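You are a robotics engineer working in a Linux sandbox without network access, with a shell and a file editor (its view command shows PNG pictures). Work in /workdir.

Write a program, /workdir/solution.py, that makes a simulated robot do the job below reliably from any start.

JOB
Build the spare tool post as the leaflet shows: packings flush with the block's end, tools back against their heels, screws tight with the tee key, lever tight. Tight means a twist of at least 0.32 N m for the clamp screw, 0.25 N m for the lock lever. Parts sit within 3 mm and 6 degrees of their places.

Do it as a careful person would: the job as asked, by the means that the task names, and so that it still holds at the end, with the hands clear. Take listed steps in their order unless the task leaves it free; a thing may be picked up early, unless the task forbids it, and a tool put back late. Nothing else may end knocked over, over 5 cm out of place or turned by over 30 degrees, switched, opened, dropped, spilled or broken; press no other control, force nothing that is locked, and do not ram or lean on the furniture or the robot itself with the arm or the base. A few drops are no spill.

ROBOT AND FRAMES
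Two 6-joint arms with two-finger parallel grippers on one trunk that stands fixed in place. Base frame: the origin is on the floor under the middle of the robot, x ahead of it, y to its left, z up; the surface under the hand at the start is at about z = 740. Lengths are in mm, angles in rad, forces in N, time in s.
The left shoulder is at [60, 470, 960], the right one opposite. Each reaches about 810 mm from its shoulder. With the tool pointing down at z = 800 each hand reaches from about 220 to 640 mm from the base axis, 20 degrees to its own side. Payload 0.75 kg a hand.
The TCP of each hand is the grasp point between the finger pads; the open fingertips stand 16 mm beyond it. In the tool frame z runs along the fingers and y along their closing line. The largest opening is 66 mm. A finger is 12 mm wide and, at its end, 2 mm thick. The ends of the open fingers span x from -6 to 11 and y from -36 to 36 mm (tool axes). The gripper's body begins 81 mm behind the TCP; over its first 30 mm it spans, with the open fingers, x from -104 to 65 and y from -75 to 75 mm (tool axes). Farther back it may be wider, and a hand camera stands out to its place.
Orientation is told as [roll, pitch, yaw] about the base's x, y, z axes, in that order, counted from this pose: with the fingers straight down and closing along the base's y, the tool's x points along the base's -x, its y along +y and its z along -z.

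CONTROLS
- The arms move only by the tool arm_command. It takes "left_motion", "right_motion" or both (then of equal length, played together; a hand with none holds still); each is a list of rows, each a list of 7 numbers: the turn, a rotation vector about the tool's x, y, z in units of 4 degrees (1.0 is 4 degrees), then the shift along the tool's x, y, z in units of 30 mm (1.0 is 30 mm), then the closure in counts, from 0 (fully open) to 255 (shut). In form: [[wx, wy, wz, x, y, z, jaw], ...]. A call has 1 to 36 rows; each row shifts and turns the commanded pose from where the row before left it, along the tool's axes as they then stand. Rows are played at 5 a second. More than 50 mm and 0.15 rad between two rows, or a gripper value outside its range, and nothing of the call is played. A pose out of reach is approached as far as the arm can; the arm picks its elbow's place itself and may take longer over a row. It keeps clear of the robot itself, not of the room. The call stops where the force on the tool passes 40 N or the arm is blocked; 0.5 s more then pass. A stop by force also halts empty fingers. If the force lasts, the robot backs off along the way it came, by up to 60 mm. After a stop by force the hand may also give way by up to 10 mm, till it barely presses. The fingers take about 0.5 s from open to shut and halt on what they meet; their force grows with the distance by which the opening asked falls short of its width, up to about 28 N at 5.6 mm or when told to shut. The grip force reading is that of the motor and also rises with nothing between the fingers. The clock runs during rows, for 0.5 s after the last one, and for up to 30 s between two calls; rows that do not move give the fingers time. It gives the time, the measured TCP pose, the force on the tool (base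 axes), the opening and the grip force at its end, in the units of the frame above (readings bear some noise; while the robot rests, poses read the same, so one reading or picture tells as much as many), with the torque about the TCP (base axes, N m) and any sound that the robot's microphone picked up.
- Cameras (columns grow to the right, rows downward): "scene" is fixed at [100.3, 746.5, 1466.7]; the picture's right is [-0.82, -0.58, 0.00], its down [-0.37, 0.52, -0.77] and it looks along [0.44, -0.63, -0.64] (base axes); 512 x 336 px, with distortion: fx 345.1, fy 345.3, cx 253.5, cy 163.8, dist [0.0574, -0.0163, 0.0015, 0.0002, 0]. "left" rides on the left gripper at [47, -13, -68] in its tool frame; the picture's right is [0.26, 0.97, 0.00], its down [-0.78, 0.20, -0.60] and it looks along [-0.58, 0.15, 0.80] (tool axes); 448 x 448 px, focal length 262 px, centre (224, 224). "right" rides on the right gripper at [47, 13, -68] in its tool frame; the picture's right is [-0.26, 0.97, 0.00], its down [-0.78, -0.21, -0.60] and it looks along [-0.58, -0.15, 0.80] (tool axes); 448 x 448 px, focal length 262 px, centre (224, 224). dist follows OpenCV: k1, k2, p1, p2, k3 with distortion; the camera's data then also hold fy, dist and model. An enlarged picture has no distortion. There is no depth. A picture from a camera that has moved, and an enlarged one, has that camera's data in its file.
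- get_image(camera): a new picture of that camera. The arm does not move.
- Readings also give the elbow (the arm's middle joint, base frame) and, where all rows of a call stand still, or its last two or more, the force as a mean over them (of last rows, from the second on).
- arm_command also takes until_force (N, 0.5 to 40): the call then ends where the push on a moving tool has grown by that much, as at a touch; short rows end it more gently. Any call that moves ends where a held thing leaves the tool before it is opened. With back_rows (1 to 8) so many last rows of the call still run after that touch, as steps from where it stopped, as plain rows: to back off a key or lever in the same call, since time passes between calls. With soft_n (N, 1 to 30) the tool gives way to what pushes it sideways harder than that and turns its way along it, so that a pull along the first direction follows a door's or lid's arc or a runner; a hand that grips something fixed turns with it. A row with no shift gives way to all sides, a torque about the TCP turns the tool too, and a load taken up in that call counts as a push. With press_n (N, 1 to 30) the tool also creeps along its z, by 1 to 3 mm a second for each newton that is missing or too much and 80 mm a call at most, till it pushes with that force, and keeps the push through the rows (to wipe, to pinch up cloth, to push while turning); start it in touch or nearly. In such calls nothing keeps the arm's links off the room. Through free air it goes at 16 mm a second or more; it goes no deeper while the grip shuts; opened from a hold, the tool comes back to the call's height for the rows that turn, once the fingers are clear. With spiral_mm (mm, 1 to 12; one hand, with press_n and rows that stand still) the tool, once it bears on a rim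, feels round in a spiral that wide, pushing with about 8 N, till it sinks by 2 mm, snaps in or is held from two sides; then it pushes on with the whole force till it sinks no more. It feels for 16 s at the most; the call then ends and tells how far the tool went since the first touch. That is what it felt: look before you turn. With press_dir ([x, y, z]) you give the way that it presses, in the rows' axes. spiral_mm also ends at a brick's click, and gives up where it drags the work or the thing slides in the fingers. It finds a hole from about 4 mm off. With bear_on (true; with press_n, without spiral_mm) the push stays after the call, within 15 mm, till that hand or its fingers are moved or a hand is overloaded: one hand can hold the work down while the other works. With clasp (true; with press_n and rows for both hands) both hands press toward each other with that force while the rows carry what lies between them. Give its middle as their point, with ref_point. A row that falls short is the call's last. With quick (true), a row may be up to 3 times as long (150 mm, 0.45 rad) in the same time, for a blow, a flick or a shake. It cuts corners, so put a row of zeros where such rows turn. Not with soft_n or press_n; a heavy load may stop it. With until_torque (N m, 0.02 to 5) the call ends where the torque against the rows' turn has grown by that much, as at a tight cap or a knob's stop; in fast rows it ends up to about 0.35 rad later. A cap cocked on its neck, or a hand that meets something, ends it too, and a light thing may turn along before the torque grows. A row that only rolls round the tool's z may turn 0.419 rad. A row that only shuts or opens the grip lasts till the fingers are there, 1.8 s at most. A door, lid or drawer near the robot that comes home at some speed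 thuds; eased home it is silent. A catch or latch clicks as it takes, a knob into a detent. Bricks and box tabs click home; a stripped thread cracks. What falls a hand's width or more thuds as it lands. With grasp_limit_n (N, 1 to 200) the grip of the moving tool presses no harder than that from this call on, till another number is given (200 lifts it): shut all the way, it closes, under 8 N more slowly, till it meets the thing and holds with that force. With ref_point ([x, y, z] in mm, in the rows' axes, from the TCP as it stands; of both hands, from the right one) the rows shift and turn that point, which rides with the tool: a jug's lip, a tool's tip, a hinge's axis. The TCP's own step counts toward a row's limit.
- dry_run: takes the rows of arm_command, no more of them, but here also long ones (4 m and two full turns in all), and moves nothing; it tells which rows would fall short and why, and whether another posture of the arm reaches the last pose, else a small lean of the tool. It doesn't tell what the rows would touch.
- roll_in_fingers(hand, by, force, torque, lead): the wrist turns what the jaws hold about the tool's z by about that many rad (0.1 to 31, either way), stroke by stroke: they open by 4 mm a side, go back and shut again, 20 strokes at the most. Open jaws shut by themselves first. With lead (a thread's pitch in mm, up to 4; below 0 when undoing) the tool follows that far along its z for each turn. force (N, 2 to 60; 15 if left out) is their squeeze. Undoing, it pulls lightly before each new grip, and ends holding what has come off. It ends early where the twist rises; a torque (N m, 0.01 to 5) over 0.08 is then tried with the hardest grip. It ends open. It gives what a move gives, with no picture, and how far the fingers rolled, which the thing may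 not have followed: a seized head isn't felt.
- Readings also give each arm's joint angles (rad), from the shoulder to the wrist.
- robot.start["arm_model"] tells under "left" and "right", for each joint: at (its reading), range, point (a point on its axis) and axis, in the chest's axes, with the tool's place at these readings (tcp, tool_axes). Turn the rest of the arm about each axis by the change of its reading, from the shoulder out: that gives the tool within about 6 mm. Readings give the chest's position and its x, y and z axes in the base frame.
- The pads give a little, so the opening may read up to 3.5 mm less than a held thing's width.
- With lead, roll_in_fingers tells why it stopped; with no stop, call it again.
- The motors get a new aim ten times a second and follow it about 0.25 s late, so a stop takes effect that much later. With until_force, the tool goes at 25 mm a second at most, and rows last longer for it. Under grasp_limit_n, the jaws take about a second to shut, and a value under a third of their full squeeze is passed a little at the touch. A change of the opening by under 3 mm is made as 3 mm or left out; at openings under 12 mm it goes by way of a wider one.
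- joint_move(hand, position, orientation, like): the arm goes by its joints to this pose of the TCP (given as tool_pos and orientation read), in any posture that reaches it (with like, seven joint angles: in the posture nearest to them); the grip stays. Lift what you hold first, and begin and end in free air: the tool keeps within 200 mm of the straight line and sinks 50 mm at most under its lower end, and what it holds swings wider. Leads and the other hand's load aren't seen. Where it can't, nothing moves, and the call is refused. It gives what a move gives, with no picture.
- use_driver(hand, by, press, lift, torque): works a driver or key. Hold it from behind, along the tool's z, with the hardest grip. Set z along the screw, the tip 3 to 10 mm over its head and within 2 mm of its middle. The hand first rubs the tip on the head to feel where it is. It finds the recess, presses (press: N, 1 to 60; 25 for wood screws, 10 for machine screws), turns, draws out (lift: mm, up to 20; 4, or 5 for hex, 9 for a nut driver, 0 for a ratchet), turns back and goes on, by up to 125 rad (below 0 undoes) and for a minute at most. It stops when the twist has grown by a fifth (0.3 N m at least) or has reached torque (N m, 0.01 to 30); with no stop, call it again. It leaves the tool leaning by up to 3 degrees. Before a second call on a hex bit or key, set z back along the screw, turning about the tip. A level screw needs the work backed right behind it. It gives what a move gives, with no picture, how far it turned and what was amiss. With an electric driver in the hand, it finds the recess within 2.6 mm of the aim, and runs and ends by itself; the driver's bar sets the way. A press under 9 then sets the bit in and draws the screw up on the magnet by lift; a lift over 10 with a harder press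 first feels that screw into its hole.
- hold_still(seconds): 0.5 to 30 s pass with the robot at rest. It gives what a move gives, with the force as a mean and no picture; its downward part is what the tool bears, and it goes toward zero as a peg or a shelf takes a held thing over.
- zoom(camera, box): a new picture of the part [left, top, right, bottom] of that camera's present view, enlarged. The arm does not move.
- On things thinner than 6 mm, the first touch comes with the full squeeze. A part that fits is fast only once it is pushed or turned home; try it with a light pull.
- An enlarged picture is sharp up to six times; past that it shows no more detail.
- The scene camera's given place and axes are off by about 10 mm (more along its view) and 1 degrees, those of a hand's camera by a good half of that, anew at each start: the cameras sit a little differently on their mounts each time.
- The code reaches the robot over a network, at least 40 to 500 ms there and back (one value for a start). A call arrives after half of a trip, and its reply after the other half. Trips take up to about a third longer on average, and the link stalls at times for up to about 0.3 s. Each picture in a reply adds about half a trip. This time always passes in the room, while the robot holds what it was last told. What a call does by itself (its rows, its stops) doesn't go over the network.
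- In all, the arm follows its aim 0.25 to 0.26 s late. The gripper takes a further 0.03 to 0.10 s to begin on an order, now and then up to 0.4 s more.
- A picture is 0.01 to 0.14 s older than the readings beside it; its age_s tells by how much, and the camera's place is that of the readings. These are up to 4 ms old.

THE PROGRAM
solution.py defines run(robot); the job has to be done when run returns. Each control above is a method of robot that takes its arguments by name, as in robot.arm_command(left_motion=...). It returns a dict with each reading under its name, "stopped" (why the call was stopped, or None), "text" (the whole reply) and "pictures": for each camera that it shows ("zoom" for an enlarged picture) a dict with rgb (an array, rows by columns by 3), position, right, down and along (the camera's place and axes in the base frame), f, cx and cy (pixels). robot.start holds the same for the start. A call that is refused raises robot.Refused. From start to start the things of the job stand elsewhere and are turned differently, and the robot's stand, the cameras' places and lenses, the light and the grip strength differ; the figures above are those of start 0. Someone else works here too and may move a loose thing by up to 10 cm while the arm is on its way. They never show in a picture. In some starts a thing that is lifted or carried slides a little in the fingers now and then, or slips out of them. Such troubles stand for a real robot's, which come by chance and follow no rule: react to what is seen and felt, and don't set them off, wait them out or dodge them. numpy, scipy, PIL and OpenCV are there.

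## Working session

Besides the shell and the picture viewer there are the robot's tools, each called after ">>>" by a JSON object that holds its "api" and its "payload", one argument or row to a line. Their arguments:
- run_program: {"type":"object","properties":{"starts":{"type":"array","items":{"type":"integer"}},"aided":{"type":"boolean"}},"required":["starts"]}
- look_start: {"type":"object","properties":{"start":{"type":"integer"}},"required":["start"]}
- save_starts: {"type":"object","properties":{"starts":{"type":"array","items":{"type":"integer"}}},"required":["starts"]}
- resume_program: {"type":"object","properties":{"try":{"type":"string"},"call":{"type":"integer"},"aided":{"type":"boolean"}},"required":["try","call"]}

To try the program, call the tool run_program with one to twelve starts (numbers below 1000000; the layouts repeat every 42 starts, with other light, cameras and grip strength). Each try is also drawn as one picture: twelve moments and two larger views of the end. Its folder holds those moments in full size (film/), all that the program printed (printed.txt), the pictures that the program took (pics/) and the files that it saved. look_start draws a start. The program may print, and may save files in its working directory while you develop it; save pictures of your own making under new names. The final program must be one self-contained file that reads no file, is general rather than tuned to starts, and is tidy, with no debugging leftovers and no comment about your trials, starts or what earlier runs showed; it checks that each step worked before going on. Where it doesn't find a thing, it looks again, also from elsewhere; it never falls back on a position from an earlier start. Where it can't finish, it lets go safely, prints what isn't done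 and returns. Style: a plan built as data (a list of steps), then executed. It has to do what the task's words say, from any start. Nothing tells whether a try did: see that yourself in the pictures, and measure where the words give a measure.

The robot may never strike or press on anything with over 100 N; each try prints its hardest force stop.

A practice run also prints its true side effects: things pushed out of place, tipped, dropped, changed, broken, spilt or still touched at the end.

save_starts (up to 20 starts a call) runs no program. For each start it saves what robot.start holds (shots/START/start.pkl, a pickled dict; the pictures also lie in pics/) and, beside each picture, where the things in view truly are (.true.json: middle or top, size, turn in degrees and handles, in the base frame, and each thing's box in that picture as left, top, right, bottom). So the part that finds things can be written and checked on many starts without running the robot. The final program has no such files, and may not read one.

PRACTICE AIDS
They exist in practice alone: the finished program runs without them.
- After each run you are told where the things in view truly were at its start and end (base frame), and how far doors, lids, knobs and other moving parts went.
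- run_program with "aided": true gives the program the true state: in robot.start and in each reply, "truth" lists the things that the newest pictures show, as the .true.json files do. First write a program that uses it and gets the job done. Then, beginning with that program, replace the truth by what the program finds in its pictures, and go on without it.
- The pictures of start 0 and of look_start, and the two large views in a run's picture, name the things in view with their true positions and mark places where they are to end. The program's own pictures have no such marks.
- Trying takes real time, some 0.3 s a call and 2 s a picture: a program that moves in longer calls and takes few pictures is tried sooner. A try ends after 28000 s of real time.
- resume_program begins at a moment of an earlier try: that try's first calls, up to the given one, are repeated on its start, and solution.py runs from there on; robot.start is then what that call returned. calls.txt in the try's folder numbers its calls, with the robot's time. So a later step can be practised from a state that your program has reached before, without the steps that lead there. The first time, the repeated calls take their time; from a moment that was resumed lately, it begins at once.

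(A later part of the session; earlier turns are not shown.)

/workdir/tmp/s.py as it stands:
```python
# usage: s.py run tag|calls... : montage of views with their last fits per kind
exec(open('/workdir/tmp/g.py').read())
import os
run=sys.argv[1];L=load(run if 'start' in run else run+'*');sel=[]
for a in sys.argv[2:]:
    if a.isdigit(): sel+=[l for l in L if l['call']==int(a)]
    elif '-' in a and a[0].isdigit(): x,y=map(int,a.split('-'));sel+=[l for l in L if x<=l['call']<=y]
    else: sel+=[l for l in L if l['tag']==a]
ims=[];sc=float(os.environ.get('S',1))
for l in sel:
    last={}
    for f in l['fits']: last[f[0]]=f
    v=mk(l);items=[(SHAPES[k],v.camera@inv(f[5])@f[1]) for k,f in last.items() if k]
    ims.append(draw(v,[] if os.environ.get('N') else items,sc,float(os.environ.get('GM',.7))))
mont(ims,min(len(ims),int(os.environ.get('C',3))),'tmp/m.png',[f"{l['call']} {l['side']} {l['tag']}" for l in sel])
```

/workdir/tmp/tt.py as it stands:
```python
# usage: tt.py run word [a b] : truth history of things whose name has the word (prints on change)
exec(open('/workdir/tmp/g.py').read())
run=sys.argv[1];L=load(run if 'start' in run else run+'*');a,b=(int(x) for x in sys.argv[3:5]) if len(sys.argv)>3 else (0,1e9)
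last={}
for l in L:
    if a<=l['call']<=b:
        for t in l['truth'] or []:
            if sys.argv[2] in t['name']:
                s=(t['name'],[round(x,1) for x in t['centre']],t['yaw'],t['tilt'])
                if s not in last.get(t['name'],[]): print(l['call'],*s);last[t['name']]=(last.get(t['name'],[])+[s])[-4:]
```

View /workdir/tmp/m.png

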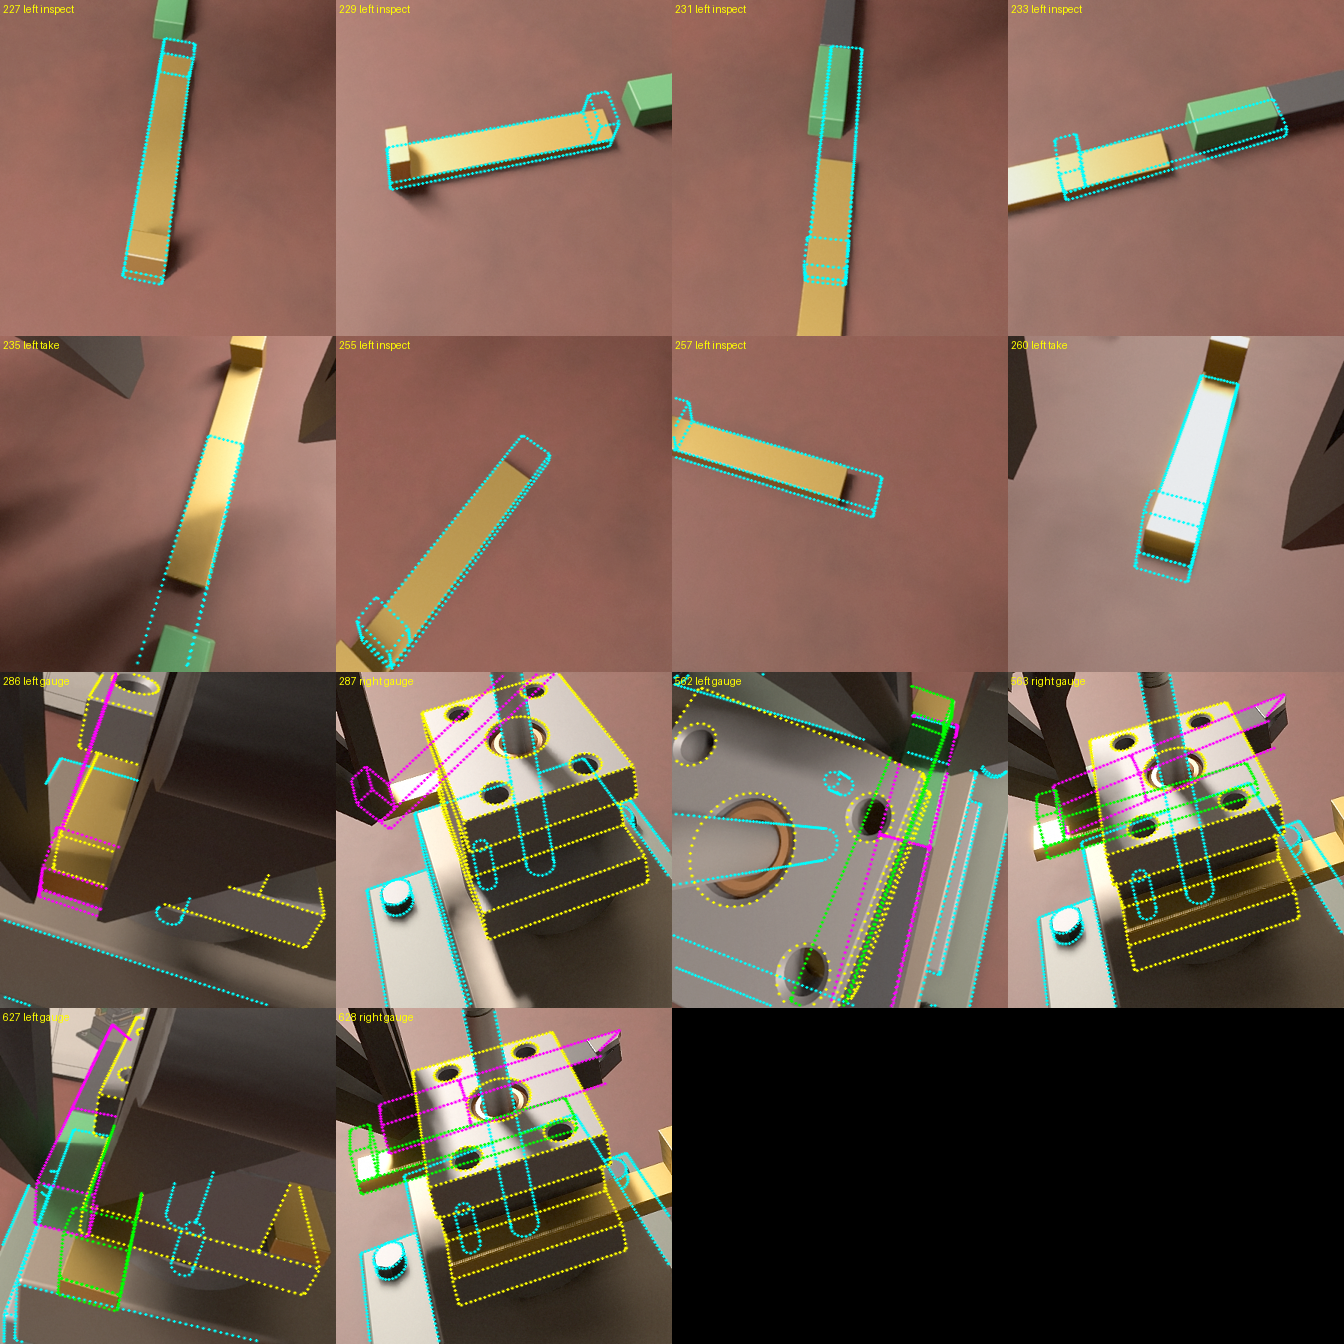

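```bash
cd /workdir && W=140 ./L 061_start54 | grep -v -E "wrench|crank [0-9]|entry|lined |seated|inspect .* True|strokes|  ran | over | in \(" | awk 'NR>22' | cut -c1-140| sed -n 1,140p
```

```text
 286 615s off packing 1 [20.5 0.35 0.09] (92.0, 0, [[-12.3, 21.4], [-6.8, -21.8]])
 286 615s off packing 1 [20.5 0.35 0.09] (92.0, 0, [[-12.3, 21.4], [-6.8, -21.8]])
 301 647s off packing 1 [1.84 1.23 2.55] (92.0, 0, [[-12.3, 21.4], [11.2, -22.4]])
 301 647s off packing 1 [1.84 1.23 2.55] (92.0, 0, [[-12.3, 21.4], [11.2, -22.4]])
 314 663s off packing 1 [-0.34 0.95 1.83] (92.0, 0, [[-12.3, 21.4], [13.3, -21.5]])
 314 663s ##### put tool 1 in
 319 675s off packing 0 [0.54 -0.03 0.64] (92.0, 0, [[-12.3, 21.4], [13.3, -21.5]])
 332 703s take tool left skew 0 moved (rot [-0.69 -0.07 -0.38] mm [0.01 -0.37 -0.64]) opening 11.1 of 12 tilt 23 score 0.79
 348 728s inside (rot [0.25 -2.79 0.27] mm [0.7 -0.48 -2.02])
 356 744s off tool 0 [0. 2.02 0.19] (93.0, 0, [[-12.9, 21.7], [12.9, -21.7], [3.3, 23.9]])
 356 744s off tool 0 [0. 2.02 0.19] (93.0, 0, [[-12.9, 21.7], [12.9, -21.7], [3.3, 23.9]])
 371 770s off tool 0 [0. -0.14 0.83] (93.0, 0, [[-12.9, 20.7], [12.9, -21.7], [3.1, 20.9]])
 371 770s off packing 0 [-0.65 -0.29 0.91] (93.0, 0, [[-12.9, 20.7], [12.9, -21.7], [3.1, 20.9]])
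 371 770s ##### put tool 2 in
 375 781s off packing 1 [-0.18 0.77 1.62] (93.0, 0, [[-12.9, 20.7], [12.9, -21.7], [3.1, 20.9]])
 391 814s take tool left skew 0 moved (rot [-0.72 -0.32 -0.08] mm [-0.11 0.46 -0.23]) opening 11.3 of 12 tilt 44 score 0.87
 398 835s set_down [367.9 12.9 740.0 | 0.0 0.0 -90.0]
 415 873s take tool right skew 0 moved (rot [0.11 -0.56 0.62] mm [0.66 2.94 -1.16]) opening 11.3 of 12 tilt 45 score 0.82
 442 924s inside (rot [0.14 0.42 0.35] mm [-0.25 0.31 1.51])
 451 941s off tool 1 [5.71 1.62 -1.65] (93.0, 0, [[-12.9, 20.7], [12.9, -21.7], [3.1, 20.9], [-8.2, -22.6]])
 451 941s off tool 1 [5.71 1.62 -1.65] (93.0, 0, [[-12.9, 20.7], [12.9, -21.7], [3.1, 20.9], [-8.2, -22.6]])
 469 978s off tool 1 [0. 0.59 -0.5] (93.0, 0, [[-12.9, 20.7], [12.9, -21.7], [3.1, 20.9], [-3.2, -22.9]])
 469 978s off packing 1 [-0.65 -0.07 0.09] (93.0, 0, [[-12.9, 20.7], [12.9, -21.7], [3.1, 20.9], [-3.2, -22.9]])
 469 978s ##### run screw 1 down
 486 1019s take screw left skew 0 moved (rot [0.22 -0.04 0.93] mm [0.91 -0.97 0.96]) opening 12.2 of 13 tilt 45 score 0.58
 509 1062s started (rot [0.9 0.28 -35.84] mm [0.32 0.07 -7.15]) ([544.0, 51.0, 852.0], 113.0, 0)
 509 1062s ran 7.35 ([544.0, 51.0, 852.0], 113.0, 0) (93.0, 0, [[-13.9, 20.8], [12.8, -22.7], [2.0, 19.9], [-3.3, -23.9]])
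 546 1163s ran 2.16 ([546.0, 51.0, 847.0], 109.0, 0) (92.0, 0, [[-12.3, 21.4], [14.3, -21.5], [3.7, 20.9], [-2.8, -22.9]])
 565 1207s ran 0.71 ([546.0, 51.0, 845.0], -51.0, 0) (92.0, 0, [[-12.3, 20.4], [14.2, -22.5], [3.7, 19.9], [-2.8, -23.9]])
 587 1256s ran -0.22 ([547.0, 51.0, 844.0], 171.0, 0) (88.0, 0, [[-12.7, 20.6], [13.8, -22.5], [3.3, 20.1], [-3.2, -23.1]])
 587 1256s ##### run screw 2 down
 600 1282s take screw right skew 0 moved (rot [0.01 0.1 0.77] mm [0.33 0.89 0.8]) opening 12.2 of 13 tilt 14 score 0.51
 631 1338s started (rot [-0.62 -0.4 -23.83] mm [0.31 0.19 -7.66]) ([545.0, 9.0, 852.0], -123.0, 0)
 631 1338s ran 6.84 ([545.0, 9.0, 852.0], -123.0, 0) (87.0, 0, [[-13.1, 20.3], [13.2, -22.3], [2.9, 20.2], [-2.8, -23.2]])
 663 1437s ran 2.69 ([544.0, 9.0, 847.0], -26.0, 0) (86.0, 0, [[-13.5, 21.1], [13.6, -22.1], [2.5, 21.2], [-3.4, -23.3]])
 678 1478s ran 0.61 ([545.0, 9.0, 845.0], 94.0, 0) (87.0, 0, [[-12.1, 21.4], [14.1, -21.3], [3.9, 21.2], [-2.8, -23.2]])
 696 1519s ran 0.04 ([544.0, 9.0, 844.0], -77.0, 0) (86.0, 0, [[-12.5, 21.2], [13.6, -22.1], [3.5, 21.3], [-2.4, -23.2]])
 696 1519s ##### run screw 3 down
 714 1561s take screw right skew 0 moved (rot [0.72 0.81 0.45] mm [1.12 -0.48 -1.41]) opening 12.2 of 13 tilt 33 score 0.53
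 720 1573s set_down [365.9 -22.0 743.8 | 0.0 -83.0 -90.0]
 737 1614s take screw left skew 0 moved (rot [-0.22 -0.01 0.55] mm [0.91 0.03 0.36]) opening 11.8 of 13 tilt 30 score 0.55
 758 1654s started (rot [-0.03 0.78 -36.07] mm [-0.26 0.06 -7.33]) ([575.0, 49.0, 852.0], 70.0, 0)
 758 1654s ran 7.17 ([575.0, 49.0, 852.0], 70.0, 0) (86.0, 0, [[-12.5, 21.2], [13.6, -22.1], [3.5, 21.3], [-2.4, -23.2]])
 797 1754s ran 3.64 ([576.0, 49.0, 848.0], -158.0, 0) (86.0, 0, [[-12.5, 21.2], [13.6, -22.1], [3.5, 21.3], [-2.4, -23.2]])
 844 1867s ran 0.83 ([575.0, 50.0, 845.0], 48.0, 0) (88.0, 0, [[-12.7, 20.6], [13.8, -22.5], [3.3, 21.1], [-3.2, -23.1]])
 884 1952s ran -0.06 ([575.0, 50.0, 844.0], 120.0, 0) (88.0, 0, [[-11.7, 20.6], [13.8, -22.5], [4.3, 21.2], [-3.2, -23.1]])
 884 1952s ##### run screw 4 down
 905 1998s take screw right skew 0 moved (rot [-0.27 0.23 -0.44] mm [0.23 -1.4 -0.42]) opening 12.2 of 13 tilt 22 score 0.40
 911 2009s set_down [409.9 -562.0 743.8 | 54.7 -77.8 -145.3]
 925 2035s take screw right skew 0 moved (rot [-0.32 0. -0.26] mm [-0.92 1.38 0.47]) opening 11.8 of 13 tilt 38 score 0.51
 956 2088s started (rot [0.06 -0.4 -24.5] mm [0.17 -0.08 -7.32]) ([573.0, 7.0, 852.0], -171.0, 0)
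 956 2088s ran 7.18 ([573.0, 7.0, 852.0], -171.0, 0) (87.0, 0, [[-12.1, 21.4], [14.2, -22.3], [4.9, 21.3], [-2.8, -22.2]])
1037 2271s ran 3.38 ([575.0, 10.0, 848.0], -147.0, 0) (91.0, 0, [[-11.6, 20.2], [14.6, -22.3], [4.4, 20.9], [-2.4, -23.0]])
1141 2471s ran 3.2 ([575.0, 11.0, 848.0], 106.0, 0) (93.0, 0, [[-11.9, 20.7], [13.9, -21.8], [4.1, 20.8], [-2.2, -22.9]])
1202 2599s ran 1.93 ([576.0, 11.0, 846.0], 122.0, 0) (94.0, 0, [[-11.6, 20.9], [13.5, -22.0], [4.5, 20.7], [-2.6, -22.9]])
1288 2775s ran 0.65 ([576.0, 11.0, 845.0], 95.0, 0) (94.0, 0, [[-11.6, 20.9], [13.5, -22.0], [4.5, 20.7], [-2.6, -22.9]])
1329 2857s ran -0.07 ([576.0, 11.0, 844.0], -84.0, 0) (94.0, 0, [[-11.6, 20.9], [13.5, -22.0], [4.5, 20.7], [-2.6, -22.9]])
1329 2857s ##### check slot 1
1333 2869s off tool 0 [0.06 -0.5 0.19] (94.0, 0, [[-11.6, 20.9], [13.5, -22.0], [4.5, 20.7], [-2.6, -22.9]])
1333 2869s off packing 0 [0.84 -0.03 0.73] (94.0, 0, [[-11.6, 20.9], [13.5, -22.0], [4.5, 20.7], [-2.6, -22.9]])
1333 2869s ##### check slot 2
1336 2871s off tool 1 [0.62 0.97 -0.18] (94.0, 0, [[-11.6, 20.9], [13.5, -22.0], [4.5, 20.7], [-2.6, -22.9]])
1336 2871s off packing 1 [-0.73 -0.01 3.2] (94.0, 0, [[-11.6, 20.9], [13.5, -22.0], [4.5, 20.7], [-2.6, -22.9]])
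1336 2871s ##### look at the socket of screw 1
1339 2879s socket 0.87 12 [-14.1 21.2 57.5 | -0.0 0.0 19.4] block[560, 31, 823]y94t0 screw[545, 51, 844]y177t0 e key[532, -332, 799]y-105t0
1339 2879s ##### look at the socket of screw 2
1341 2881s socket 0.76 12 [-14.0 -21.0 57.1 | -0.0 0.0 19.3] block[560, 31, 823]y94t0 screw[548, 9, 844]y-69t0 e key[532, -332, 799]y-105t0
1341 2881s ##### look at the socket of screw 3
1343 2884s socket 0.86 12 [14.0 21.2 57.3 | -0.0 0.0 29.4] block[560, 31, 823]y94t0 screw[573, 53, 844]y127t0 e key[532, -332, 799]y-105t0
1343 2884s ##### look at the socket of screw 4
1345 2886s socket 0.66 9 [13.8 -21.4 57.0 | 0.0 0.0 9.3] block[560, 31, 823]y94t0 screw[576, 11, 844]y-84t0 e key[532, -332, 799]y-105t0
1347 2890s socket 0.74 12 [14.0 -20.7 57.1 | 0.0 -0.0 50.5] block[560, 31, 823]y94t0 screw[576, 11, 844]y-84t0 e key[532, -332, 799]y-105t0
1349 2895s socket 0.88 12 [14.1 -21.2 56.9 | 0.0 0.0 0.4] block[560, 31, 823]y94t0 screw[576, 11, 844]y-84t0 e key[532, -332, 799]y-105t0
1349 2895s ##### tighten screw 1
1349 2895s spans [75. 35.]
1370 2935s take key right skew 0 moved (rot [-0.21 -0.28 -0.61] mm [1.47 1.43 1.86]) opening 4.6 of 6 tilt 68 score 0.67
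1385 2972s (rot [0.18 0.67 -0.42] mm [1.88 -3.79 8.18]) block[560, 31, 823]y94t0 screw[545, 51, 844]y177t0 e key[546, 46, 921]y-37t1
1392 2985s peck [0. 0. 0.] [-0.05 -1.28 3.81] (rot [-0.23 -0.09 0.15] mm [0.44 0.15 -5.15])
1408 3014s ##### tighten screw 2
1408 3014s spans [75. 35.]
1413 3028s (rot [-0.2 -1.44 9.08] mm [5.47 -0.58 9.92]) block[560, 29, 823]y86t0 screw[544, 9, 844]y-77t0 e key[548, 8, 922]y-35t2
1420 3042s peck [0. 0. 0.] [0.97 -0.44 2.54] (rot [-0.82 -0.68 0.08] mm [1.74 -2.76 0.33])
1421 3045s peck [0. 0. 0.] [0.97 -0.44 2.54] (rot [-0.49 -0.64 -0.25] mm [0.95 -1.95 0.53])
1424 3049s (rot [0.83 0.44 -0.85] mm [-0.43 2.66 10.3]) block[560, 29, 823]y86t0 screw[544, 9, 844]y-77t0 e key[543, 10, 923]y-45t1
1431 3062s peck [1.2 0. 0.] [0.18 -0.23 3.07] (rot [-0.81 -0.56 0.25] mm [1.74 -2.37 -0.19])
1432 3065s peck [1.2 0. 0.] [0.18 -0.23 3.07] (rot [-0.55 -0.68 -0.31] mm [1.06 -0.92 -0.14])
1435 3069s (rot [-0.01 0.43 -0.] mm [0.42 0.67 10.2]) block[560, 29, 823]y86t0 screw[544, 9, 844]y-77t0 e key[544, 8, 922]y-45t0
1442 3082s peck [0.6 1.04 0.] [-0.88 -0.26 2.42] (rot [-0.12 -0.11 -0.16] mm [0.62 0.07 -5.1])
1456 3107s ##### tighten screw 3
1456 3107s spans [75. 35.]
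1460 3116s (rot [0.36 -1.27 1.05] mm [-0.62 1.36 10.03]) block[560, 29, 823]y85t0 screw[576, 49, 844]y118t0 e key[574, 49, 923]y-33t1
1463 3123s peck [0. 0. 0.] [0.21 0.25 3.46] (rot [0.13 -0.14 -0.04] mm [0.27 0.47 -5.46])
1476 3146s ##### tighten screw 4
1476 3146s spans [75. 35.]
1480 3152s (rot [-0.81 -0.36 0.62] mm [2.17 -1.97 11.64]) block[560, 29, 823]y86t0 screw[572, 7, 844]y-93t0 e key[573, 5, 924]y-63t1
1487 3164s peck [0. 0. 0.] [0.25 -0.4 3.72] (rot [-0.16 -0.07 0.13] mm [1.11 0.8 -5.07])
1496 3188s (rot [-0.07 0.98 -1.81] mm [-2.45 0.34 4.48]) block[560, 29, 823]y86t0 screw[572, 7, 844]y-105t0 e key[571, 6, 917]y-9t1
1502 3199s peck [0. 0. 0.] [0.58 0.2 0.76] (rot [-0.23 0.13 -0.04] mm [0.63 1.04 -4.27])
1518 3229s ##### put the key back
1543 3278s stand [531.3 -334.7 740.3 | -0.3 -0.5 -15.7] [530.9 -333.3 740.3 | -0.5 -0.2 -15.0] [454.3 -349.0 788.2 | -0.4 -4.1 74.5] block[5
1549 3289s peck [0. 0. 0.] [0.24 -0.02 2.83] (rot [0.27 0.1 -0.41] mm [2.33 0.17 -2.01])
1550 3292s peck [0. 0. 0.] [0.24 -0.02 2.83] (rot [0.46 -0.55 0.13] mm [3.43 1.23 -2.11])
1555 3304s peck [1.7 0. 0.] [-0.19 0.34 2.01] (rot [0.26 0.11 -0.22] mm [0.79 0.22 -2.31])
1556 3307s peck [1.7 0. 0.] [-0.19 0.34 2.01] (rot [0.31 -0.37 0.01] mm [2.91 1.1 -2.16])
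1564 3323s peck [0.85 1.47 0.] [0.42 -0.05 3.3] (rot [0.1 -0.61 -0.04] mm [2.41 -0.26 -2.07])
1565 3326s peck [0.85 1.47 0.] [0.42 -0.05 3.3] (rot [0.46 -0.4 -0.11] mm [1.61 0.74 -2.12])
1573 3342s peck [-0.85 1.47 0.] [0.44 0.09 2.95] (rot [0.23 -0.25 -0.25] mm [1.63 0.34 -2.25])
1574 3345s peck [-0.85 1.47 0.] [0.44 0.09 2.95] (rot [0.25 -0.38 0.02] mm [0.92 1.07 -2.35])
1579 3357s peck [-1.7 0. 0.] [0.25 -0.3 2.51] (rot [0.27 -0.21 -0.35] mm [1.19 -0.29 -2.54])
1580 3360s peck [-1.7 0. 0.] [0.25 -0.3 2.51] (rot [0.32 -0.26 0.08] mm [0.76 0.65 -2.51])
1586 3373s peck [-0.85 -1.47 0.] [-0.2 -0.3 2.4] (rot [0.5 -0.39 0.12] mm [1.38 1.1 -2.7])
1587 3376s peck [-0.85 -1.47 0.] [-0.2 -0.3 2.4] (rot [0.27 -0.35 0.12] mm [1.46 0.79 -2.67])
1594 3390s peck [0.85 -1.47 0.] [-0.18 0.01 2.62] (rot [0.14 -0.21 -0.37] mm [2.35 -0.17 -2.73])
1595 3393s peck [0.85 -1.47 0.] [-0.18 0.01 2.62] (rot [0.1 -0.3 -0.05] mm [1.22 0.38 -3.03])
1596 3396s down (rot [0.1 -0.36 0.16] mm [2.85 -0.79 2.32])
1597 3398s SOUND ['heard: thud']
1598 3400s ##### square the block
1602 3409s yaw -4.469876263526588 (85.0, 0, [[-11.9, 21.0], [14.0, -21.9], [4.2, 20.4], [-2.1, -22.3]])
1622 3442s yaw 1.1044754945144624 (91.0, 0, [[-12.6, 21.2], [13.6, -21.2], [4.4, 20.9], [-3.4, -21.9]])
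1622 3442s ##### put the collar on
1640 3487s take collar left skew 0 moved (rot [0.7 -0.24 -0.07] mm [0.51 -0.21 -0.25]) opening 23.1 of 24 tilt 52 score 0.76
1657 3514s released (rot [0.28 -0.06 -0.] mm [0.08 0.17 1.29]) ([560.0, 30.0, 858.0], 117.0, 0)
1657 3514s ##### put the washer on
1678 3554s take washer right skew 0 moved (rot [-0.21 0.09 0.1] mm [-0.49 -0.26 -1.2]) opening 26.9 of 28 tilt 51 score 0.66
1695 3589s released (rot [-0.85 0.94 -0.02] mm [-0.25 -0.13 0.61]) ([560.0, 30.0, 874.0], -44.0, 0)
1695 3589s ##### run the lever down
1710 3624s take lever right skew 0 moved (rot [0.88 -0.19 0.48] mm [1.18 1.01 -0.49]) opening 29.2 of 30.0 tilt 39 score 0.64
1728 3653s started (rot [0.36 -0.04 -24.3] mm [0.46 -1.16 -4.92]) ([567.0, 4.0, 908.0], -166.0, 0)
1752 3716s cranked [0.5 -0.1 84.2 | 0.6 -0.4 134.8] ([542.0, 50.0, 899.0], 41.0, 0)
1752 3716s ##### tighten the lever
1775 3757s cranked [0.5 1.0 83.5 | -0.3 0.6 -52.9] ([577.0, 9.0, 899.0], -140.0, 0)
1786 3781s pull 8 0.09 (rot [-0.12 0.64 -0.32] mm [-1.12 -0.88 -0.2]) [3.2, 3.3, -2.8] [0.0, -0.24, -0.11] 9.7
1787 3783s pull 16 0.14 (rot [-0.13 0.81 -0.17] mm [-2.07 -0.9 -0.05]) [5.3, 4.8, -3.6] [0.01, -0.26, -0.09] 9.7
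1788 3785s pull 24 0.23 (rot [-0.13 1.3 -0.17] mm [-3.51 -1.12 -0.19]) [8.1, 5.8, -4.1] [0.01, -0.25, 0.07] 9.9
1789 3786s pull 32 0.27 (rot [-0.1 1.12 0.09] mm [-4.25 -0.19 -1.16]) [12.0, 11.0, -5.5] [-0.09, 0.05, 0.19] 9.9
1790 3788s !! arm_command stopped in row 5 (right hand): the held thing left the tool
   TB follow,send Slip: the right arm was stopped: stopped in row 5 (right hand): the held thing left the tool; the commanded po
   TB tighten_lever,<genexpr>,pull_lever,glide,follow,check_hold Slip: the lever is not in the fingers
1812 3833s pull 8 0.17 (rot [-0.1 0.9 0.32] mm [-2.65 -0.14 -2.89]) [4.4, 3.4, -4.7] [0.05, -0.25, -0.03] 9.7
1813 3835s !! arm_command stopped in row 5 (right hand): the held thing left the tool
```

```bash
cd /workdir && W=170 ./L 061_start54 1790 1900 | cut -c1-170 | grep -v "TB follow"; python tmp/tt.py 061_start54 'lever' 1750 1900;  python tmp/tt.py 061_start54 'key' 1515 1620; W=300 ./L 061_start54 1543 1543; S=0.75 C=4 python tmp/s.py 061_start54 1518-1545 1776-1784 1791-1808; sed -n 1543,1549p runs/061_start54/calls.txt | tr '\n' ';'
```

```text
/workdir/runs/061_start54
1790 3788s !! arm_command stopped in row 5 (right hand): the held thing left the tool
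   TB tighten_lever,<genexpr>,pull_lever,glide,follow,check_hold Slip: the lever is not in the fingers
1812 3833s pull 8 0.17 (rot [-0.1 0.9 0.32] mm [-2.65 -0.14 -2.89]) [4.4, 3.4, -4.7] [0.05, -0.25, -0.03] 9.7
1813 3835s !! arm_command stopped in row 5 (right hand): the held thing left the tool
   TB tighten_lever,<genexpr>,pull_lever,glide,follow,check_hold Slip: the lever is not in the fingers
1832 3876s pull 8 0.23 (rot [-0.18 1.08 0.3] mm [-3.64 0.22 0.22]) [14.9, 10.3, -4.7] [-0.21, -0.18, 0.13] 10.1
1833 3878s pull 16 0.39 (rot [-0.07 1.42 0.34] mm [-6.17 1.15 -0.07]) [17.3, 14.6, -6.6] [-0.12, -0.23, 0.16] 10.5
1834 3880s pull 20 0.26 (rot [-0.37 1.01 0.55] mm [-3.91 1.54 -5.76]) [3.8, 2.9, -2.6] [0.14, -0.22, -0.05] 9.0
1835 3881s !! arm_command stopped in row 4 (right hand): the held thing left the tool
   TB tighten_lever,<genexpr>,pull_lever,glide,follow,check_hold Slip: the lever is not in the fingers
1854 3921s pull 8 0.32 (rot [-0.29 0.65 0.56] mm [-5. 0.73 1.82]) [16.5, 12.0, 0.3] [-0.04, -0.11, 0.17] 10.3
1855 3923s pull 12 0.42 (rot [0.15 1.44 0.46] mm [-6.56 1.22 1.73]) [18.4, 13.5, -3.6] [-0.29, -0.05, 0.43] 10.7
1856 3924s pull 16 0.5 (rot [0.12 1.66 0.4] mm [-7.45 2.86 0.41]) [22.6, 13.1, -1.4] [-0.34, 0.19, 0.72] 11.1
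1857 3926s pull 20 0.83 (rot [0.04 1.72 0.85] mm [-9.19 5.25 -1.27]) [16.9, 11.9, -3.3] [-0.06, -0.2, 0.31] 12.2
1858 3928s pull 24 1.1 (rot [0.18 1.59 1.14] mm [-11.47 6.89 -1.89]) [16.8, 8.8, -5.1] [0.02, -0.17, 0.34] 13.0
1863 3936s pulled [-0.2 0.5 83.1 | -1.5 1.7 -96.9] ([559.0, 3.0, 899.0], 178.0, 0)
1863 3936s ##### take the hands away
1865 3945s real 3730 cpu 165
1751 lock lever [542.0, 50.0, 899.0] 41.0 0
1774 lock lever [577.0, 9.0, 899.0] -140.0 0
1798 lock lever [566.0, 4.0, 899.0] -167.0 0
1843 lock lever [562.0, 3.0, 899.0] -175.0 0
1862 lock lever [559.0, 3.0, 899.0] 178.0 0
1520 red tee key [574.0, 7.0, 921.0] -61.0 0
1520 key block [532.0, -331.0, 757.0] -105.0 0
1522 red tee key [574.0, 7.0, 922.0] -61.0 0
1525 red tee key [412.0, 0.0, 880.0] -89.0 0
1543 red tee key [452.0, -353.0, 842.0] -104.0 1
1601 red tee key [638.0, -270.0, 747.0] 68.0 90
/workdir/runs/061_start54
1543 3278s stand [531.3 -334.7 740.3 | -0.3 -0.5 -15.7] [530.9 -333.3 740.3 | -0.5 -0.2 -15.0] [454.3 -349.0 788.2 | -0.4 -4.1 74.5] block[560, 29, 823]y85t0 screw[548, 51, 844]y142t0 screw[544, 9, 844]y-104t0 screw[576, 49, 844]y91t0 screw[572, 7, 844]y-147t0 e key[452, -353, 842]y-104t1
1543 3277.7 s get_image;1544 3279.9 s arm_command;1545 3281.5 s arm_command;1546 3283.2 s arm_command;1547 3284.7 s arm_command;1548 3286.5 s arm_command;1549 3289.3 s arm_command;
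```

View /workdir/tmp/m.png

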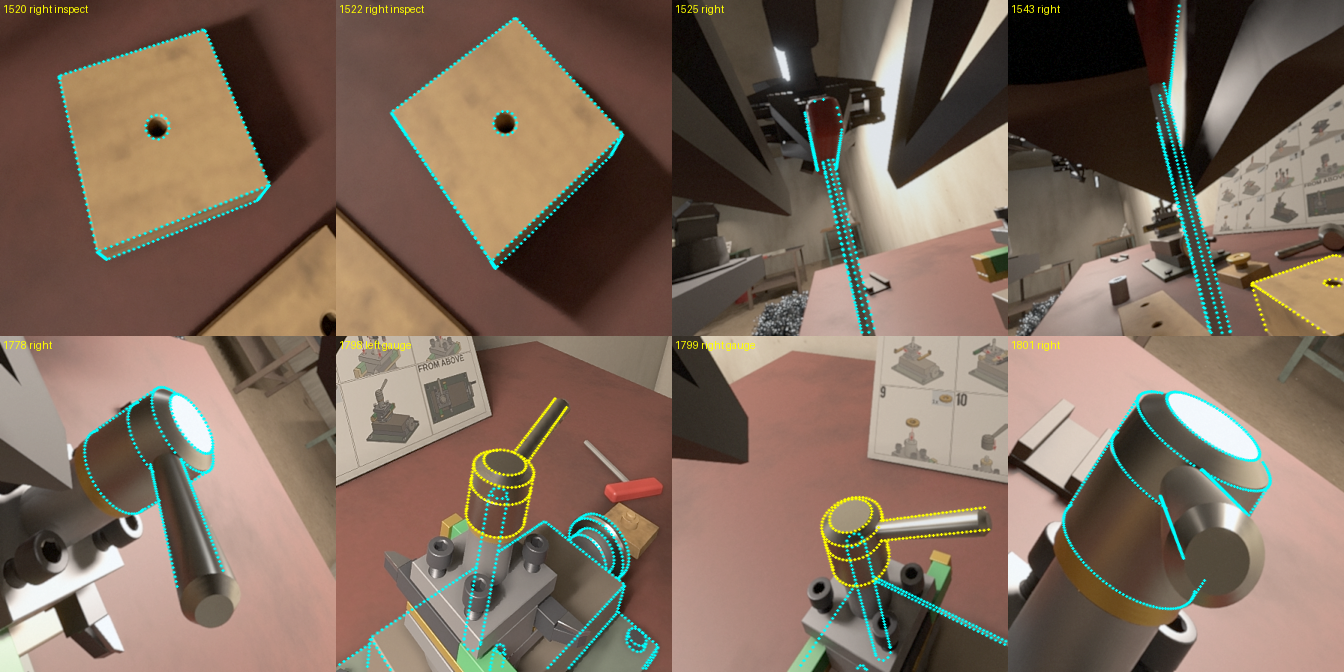

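```bash
cd /workdir && W=130 ./L 061_start42 | grep -v -E "wrench|crank [0-9]|entry|lined |seated|inspect .* True|  off | over | in \(|take |inside|released" | cut -c1-110| awk 'NR>14' | sed 's/(8[0-9].0, 0, .*//; s/(9[0-9].0, 0, .*//' 
```

```text
 305 806s off packing 1 [1.68 -0.21 1.59] 
 314 823s off packing 1 [-1.11 -1.64 4.16] 
 314 823s off packing 1 [-1.11 -1.64 4.16] 
 314 823s ##### put tool 1 in
 319 840s off packing 0 [0.82 0.31 0.52] 
 341 898s set_down [365.5 184.7 740.0 | 0.0 0.0 -90.0]
 397 1032s off tool 0 [1.75 0.88 1.65] 
 397 1032s off tool 0 [1.75 0.88 1.65] 
 397 1032s ##### put tool 2 in
 402 1049s off packing 1 [0.01 -0.3 2.07] 
 419 1098s set_down [411.5 538.7 740.0 | 0.0 0.0 90.0]
 464 1222s off tool 1 [8.1 -0.48 -0.45] 
 464 1222s off tool 1 [8.1 -0.48 -0.45] 
 480 1265s off tool 1 [0.11 -0.47 -0.07] 
 480 1265s off packing 1 [-0.33 -0.5 1.07] 
 480 1265s ##### run screw 1 down
 499 1329s set_down [375.0 19.8 743.8 | -54.7 77.8 64.7]
 528 1410s started (rot [-1.54 -0.8 -47.77] mm [-0.25 -0.61 -7.35]) ([547.0, 51.0, 852.0], 104.0, 0)
 528 1410s ran 7.14 ([547.0, 51.0, 852.0], 104.0, 0) 
 528 1410s strokes left 25 140 [0.71 0.8 1.01 0.03 0.87 2.81]
 540 1447s !! arm_command stopped in row 6 (left hand): the held thing left the tool
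 568 1546s ran 2.63 ([547.0, 51.0, 847.0], -116.0, 0) 
 568 1546s strokes left 25 140 [0.71 0.8 1.01 0.03 0.86 2.81]
 591 1616s ran 0.66 ([546.0, 51.0, 845.0], 12.0, 0) 
 591 1616s strokes left 25 140 [0.76 0.83 0.97 -0.18 0.92 0.16]
 612 1683s ran -0.03 ([548.0, 51.0, 844.0], 176.0, 0) 
 612 1683s ##### run screw 2 down
 644 1766s started (rot [-0.05 0.1 -24.06] mm [0.05 0.36 -7.22]) ([545.0, 9.0, 852.0], -108.0, 0)
 644 1766s ran 7.28 ([545.0, 9.0, 852.0], -108.0, 0) 
 644 1766s strokes right 35 140 [0.84 0.9 0.87 -0.27 0.82 -2.21]
 662 1827s !! arm_command stopped in row 6 (right hand): the held thing left the tool
 675 1869s !! arm_command stopped in row 6 (right hand): the held thing left the tool
 691 1919s ran 3.0 ([545.0, 9.0, 848.0], -165.0, 0) 
 691 1919s strokes right 35 140 [0.77 0.86 0.96 0.05 0.7 -2.79]
 701 1951s !! arm_command stopped in row 6 (right hand): the held thing left the tool
 715 1995s ran 1.58 ([545.0, 9.0, 846.0], 38.0, 0) 
 715 1995s strokes right 35 80 [0.69 0.91 0.87 0.38 0.81 -2.85]
 748 2091s ran -0.22 ([545.0, 9.0, 844.0], -59.0, 0) 
 748 2091s ##### run screw 3 down
 766 2150s set_down [361.5 -12.2 743.8 | 0.0 -83.0 -90.0]
 809 2267s started (rot [-0.69 -0.63 -36.11] mm [0.35 -0.27 -7.55]) ([575.0, 49.0, 852.0], 108.0, 0)
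 809 2267s ran 6.96 ([575.0, 49.0, 852.0], 108.0, 0) 
 809 2267s strokes left 30 80 [0.61 0.87 0.89 0.29 0.87 -0.86]
 870 2456s ran 3.04 ([576.0, 49.0, 848.0], -8.0, 0) 
 870 2456s strokes left 35 60 [0.6 0.83 1.03 0.38 0.72 -1.83]
 901 2547s ran 0.27 ([576.0, 49.0, 845.0], -41.0, 0) 
 901 2547s strokes left 30 20 [0.62 0.89 0.89 0.29 0.87 -1.73]
 956 2683s ran -0.28 ([576.0, 49.0, 844.0], 153.0, 0) 
 956 2683s ##### run screw 4 down
1007 2806s started (rot [0.04 -0.35 -24.53] mm [0.15 0.2 -7.34]) ([573.0, 7.0, 852.0], -165.0, 0)
1007 2806s ran 7.16 ([573.0, 7.0, 852.0], -165.0, 0) 
1007 2806s strokes right 40 50 [0.73 0.89 0.93 0.06 0.61 0.16]
1100 3064s ran 3.44 ([573.0, 7.0, 848.0], -157.0, 0) 
1100 3064s strokes right 40 40 [0.74 0.9 0.93 0.05 0.61 -2.79]
1148 3202s ran 2.59 ([574.0, 9.0, 846.0], 43.0, 0) 
1148 3202s strokes right 40 40 [0.74 0.91 0.91 0.05 0.61 -2.79]
1186 3306s ran 0.66 ([575.0, 10.0, 845.0], 23.0, 0) 
1186 3306s strokes right 40 30 [0.74 0.92 0.91 0.05 0.61 -2.79]
1232 3429s ran -0.26 ([574.0, 9.0, 844.0], -123.0, 0) 
1232 3429s ##### check slot 1
1236 3444s off tool 0 [1.1 1.5 2.8] 
1236 3444s off packing 0 [2.6 1.35 5.29] 
1236 3444s off packing 0 [2.6 1.35 5.29] 
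1254 3487s off tool 0 [1.1 1.17 -0.91] 
1254 3487s off packing 0 [0.51 1.96 -0.48] 
1254 3487s ##### check slot 2
1259 3503s off tool 1 [0.61 -0.68 -0.11] 
1259 3503s off packing 1 [-0.28 -0.8 0.78] 
1259 3503s ##### look at the socket of screw 1
1262 3514s socket 0.88 12 [-14.2 21.2 57.5 | 0.0 0.0 29.0] block[560, 30, 823]y90t0 screw[546, 51, 844]y179t0
1262 3514s ##### look at the socket of screw 2
1264 3518s socket 0.8 12 [-13.9 -20.8 57.1 | 0.0 -0.0 30.1] block[560, 30, 823]y90t0 screw[546, 9, 844]y-56t0
1264 3518s ##### look at the socket of screw 3
1266 3522s socket 0.85 12 [14.0 21.1 57.3 | -0.0 0.0 9.6] block[560, 30, 823]y90t0 screw[574, 51, 844]y157t0
1266 3522s ##### look at the socket of screw 4
1268 3525s socket 0.74 12 [14.1 -20.9 57.0 | -0.0 0.0 29.5] block[560, 30, 823]y90t0 screw[574, 9, 844]y-123t0
1270 3530s socket 0.72 12 [14.0 -20.9 57.1 | 0.0 0.0 29.7] block[560, 30, 823]y90t0 screw[574, 9, 844]y-123t0
1272 3537s socket 0.52 11 [14.7 -20.9 57.0 | 0.0 -0.0 20.8] block[560, 30, 823]y90t0 screw[574, 9, 844]y-123t0
   TB find_socket Trouble: the socket of the screw is not seen
1278 3554s socket 0.75 12 [14.1 -20.8 57.0 | -0.0 0.0 29.6] block[560, 30, 823]y90t0 screw[574, 9, 844]y-123t0
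1278 3554s ##### tighten screw 1
1278 3554s spans [80. 35.]
1320 3684s (rot [-1.04 0.34 0.25] mm [-1.65 -3.04 8.8]) block[560, 30, 823]y90t0 screw[546, 51, 844]y179t0 e k
1327 3703s peck [0. 0. 0.] [0.36 -0.7 3.63] (rot [-0.24 -0.14 -0.34] mm [-0.69 0.06 -5.63])
1338 3730s ##### tighten screw 2
1338 3730s spans [80. 35.]
1343 3748s (rot [-0.9 -2.12 4.33] mm [5.49 0.6 12.07]) block[560, 29, 823]y86t0 screw[544, 9, 844]y-59t0 e key
1350 3766s peck [0. 0. 0.] [-0.22 1.55 -0.35] (rot [-0.28 -0.36 0.35] mm [1.44 1.45 -5.29])
1362 3796s ##### tighten screw 3
1362 3796s spans [80. 35.]
1366 3807s (rot [0.48 -2.63 1.7] mm [1.68 4.26 9.73]) block[560, 29, 823]y85t0 screw[576, 49, 844]y153t0 e key
1373 3828s peck [0. 0. 0.] [-3.05 3.93 -4.54] (rot [-0.28 -0.6 0.17] mm [-0.5 2.56 -5.08])
1386 3860s ##### tighten screw 4
1386 3860s spans [80. 35.]
1391 3873s (rot [-0.52 0.05 -0.84] mm [-1.1 0.58 7.04]) block[560, 29, 823]y86t0 screw[572, 7, 844]y-127t0 e k
1397 3889s peck [0. 0. 0.] [-1.15 2.76 -1.4] (rot [-0.25 -0.4 -0.28] mm [0.84 1.33 -5.06])
1405 3909s stuck (rot [0.62 0.78 5.17] mm [-4.86 3.75 3.58])
1406 3915s stuck (rot [0.99 1.07 5.34] mm [-3.87 6.08 -3.64])
1407 3920s stuck (rot [0.47 0.73 4.98] mm [-5.3 2.31 1.58])
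   TB tighten,draw_out Trouble: the key sticks in the socket
1413 3940s socket 0.93 12 [13.8 -21.4 57.0 | 0.0 -0.0 0.8] block[560, 29, 823]y86t0 screw[572, 7, 844]y-153t0 
1413 3940s spans [80. 35.]
1418 3959s (rot [-3.34 -0.72 -0.93] mm [-2.09 -6.71 5.04]) block[560, 29, 823]y86t0 e key[568, 3, 918]y116t4
1424 3975s peck [0. 0. 0.] [-4.16 2.76 -0.45] (rot [-0.37 -0.06 -0.43] mm [-2.2 0.56 -0.97])
1425 3979s peck [0. 0. 0.] [-4.16 2.76 -0.45] (rot [0.1 0.78 -0.38] mm [-6.5 3.19 -11.63])
1428 3988s stuck (rot [0.42 0.83 5.16] mm [-6.36 1.55 5.])
1432 3996s (rot [0.43 0.92 -0.76] mm [-6.2 3.42 6.69]) block[560, 29, 823]y86t0 e key[566, 10, 920]y115t1
1439 4014s peck [0. 0. 0.] [-3.26 3.05 -1.52] (rot [-0.19 -0.3 -0.63] mm [-2.11 0.69 -1.65])
1440 4018s peck [0. 0. 0.] [-3.26 3.05 -1.52] (rot [-0.2 -0.15 -0.44] mm [-5.13 0.33 0.06])
1443 4022s (rot [1.09 0.54 -0.68] mm [-5.7 1.85 6.17]) block[560, 29, 823]y86t0 e key[566, 7, 920]y115t1
1450 4041s peck [1.2 0. 0.] [-4.84 1.9 -5.13] (rot [-0.01 0.42 -0.54] mm [-4.44 -0.1 -6.33])
1456 4053s (rot [3.62 2.11 -0.74] mm [-7.27 7.92 9.3]) block[560, 29, 823]y86t0 e key[566, 11, 923]y116t4
1463 4071s peck [0. 0. 0.] [-5.34 1.74 -3.79] (rot [0.26 0.73 -0.39] mm [-4.01 0.64 -11.77])
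1466 4080s stuck (rot [0.87 0.72 5.44] mm [-4.79 3.35 2.58])
1467 4086s stuck (rot [0.53 0.59 5.35] mm [-3.91 2.45 3.73])
1468 4091s stuck (rot [0.79 0.58 5.24] mm [-5.82 2.31 4.3])
   TB tighten,draw_out Trouble: the key sticks in the socket
1474 4112s socket 0.93 12 [13.8 -21.4 57.0 | -0.0 -0.0 0.7] block[560, 29, 823]y86t0 screw[573, 7, 844]y-153t0
1474 4112s spans [80. 35.]
1479 4131s (rot [4.42 1.23 0.01] mm [-7.11 9.06 4.02]) block[560, 29, 823]y86t0 e key[566, 12, 917]y117t4
1486 4149s peck [0. 0. 0.] [-0.85 0.58 -0.4] (rot [-0.58 -0.56 -0.7] mm [-0.94 -1.72 -0.33])
1487 4154s peck [0. 0. 0.] [-0.85 0.58 -0.4] (rot [-0.48 -0.51 -0.85] mm [-2.75 -1.26 -0.22])
1490 4158s (rot [1.14 0.75 -0.75] mm [-6.63 1.34 6.05]) block[560, 29, 823]y86t0 e key[567, 7, 918]y116t2
1497 4176s peck [1.2 0. 0.] [-1.99 -0.57 0.52] (rot [-0.55 -0.29 -0.12] mm [0.37 -1.58 -0.45])
1498 4180s peck [1.2 0. 0.] [-1.99 -0.57 0.52] (rot [-0.52 -0.4 -0.48] mm [-2.26 0.89 -0.35])
1501 4184s (rot [0.58 0.69 -1.58] mm [-2.71 1.17 4.92]) block[560, 29, 823]y87t0 screw[573, 8, 844]y-152t0 e k
1507 4201s peck [0.6 1.04 0.] [-0.83 -0.65 0.28] (rot [-0.23 -0.18 -0.54] mm [-1.15 1.04 -5.17])
1517 4232s (rot [-0.97 -2.77 2.56] mm [4.3 1.68 10.41]) block[560, 29, 823]y86t0 screw[572, 7, 844]y-153t0 e k
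1524 4251s peck [0. 0. 0.] [-1.22 3.82 -0.29] (rot [-0.57 -1.43 0.43] mm [2.7 -0.35 -0.59])
1525 4255s peck [0. 0. 0.] [-1.22 3.82 -0.29] (rot [-0.67 -1. 0.51] mm [0.93 -0.14 -5.12])
1529 4266s ##### put the key back
1546 4328s stand [686.1 -357.9 737.7 | -0.4 0.0 -154.9] [683.1 -357.8 739.1 | 0.0 0.1 -155.4] [609.1 -370.5 79
1554 4348s peck [0. 0. 0.] [1.24 0.45 3.8] (rot [0.01 -0.17 -0.13] mm [0.4 -0.08 -7.69])
1555 4351s down (rot [0.07 -0.26 -0.26] mm [0.59 -0.29 0.12])
1557 4356s ##### square the block
1562 4372s yaw -4.734758886004958 
1585 4431s yaw -1.7321023198790149 
1585 4431s ##### put the collar on
   TB put_on_stud,thread_on,line_up,gauge,watch,arrive,follow Trouble: the left arm does not get where it is s
   TB put_on_stud,thread_on,fetch,take,close_on,settle,follow Trouble: the left arm does not get where it is s
1667 4668s ##### put the washer on
1699 4754s ##### run the lever down
1716 4810s set_down [350.1 -30.0 754.8 | -90.0 9.0 30.0]
1730 4851s !! arm_command stopped in row 8 (left hand): the held thing left the tool
1730 4851s SOUND ['heard: thud']
   TB follow,send Slip: the left arm was stopped: stopped in row 8 (left hand): the held thing left the tool; 
   TB put_on_lever,start_thread,fetch,take,glide,follow,check_hold Slip: the lever is not in the fingers
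1739 4874s inspect lever False [354.0 -32.4 754.3 | -91.4 8.4 34.0] (rot [0. 0. 0.] mm [0. 0. 0.])
1803 5038s inspect lever False [309.2 394.3 740.1 | 0.0 -0.0 -0.0] (rot [0. 0. 0.] mm [0. 0. 0.])
1837 5128s inspect lever False [792.3 -204.1 755.0 | -90.0 9.0 88.6] (rot [0. 0. 0.] mm [0. 0. 0.])
   TB put_on_lever,start_thread,locate Trouble: no lever is found
1845 5154s inspect lever False [792.3 -204.1 755.0 | -90.0 9.0 88.6] (rot [0. 0. 0.] mm [0. 0. 0.])
1909 5316s inspect lever False [310.5 390.3 740.0 | -0.0 -0.0 -0.5] (rot [0. 0. 0.] mm [0. 0. 0.])
   TB put_on_lever,start_thread,locate Trouble: no lever is found
1977 5488s inspect lever False [774.0 -136.4 755.0 | 90.0 9.0 -62.3] (rot [0. 0. 0.] mm [0. 0. 0.])
2011 5575s inspect lever False [309.1 382.1 740.0 | -0.0 -0.1 0.4] (rot [0. 0. 0.] mm [0. 0. 0.])
   TB put_on_lever,start_thread,locate Trouble: no lever is found
2045 5659s real 5156 cpu 262
```

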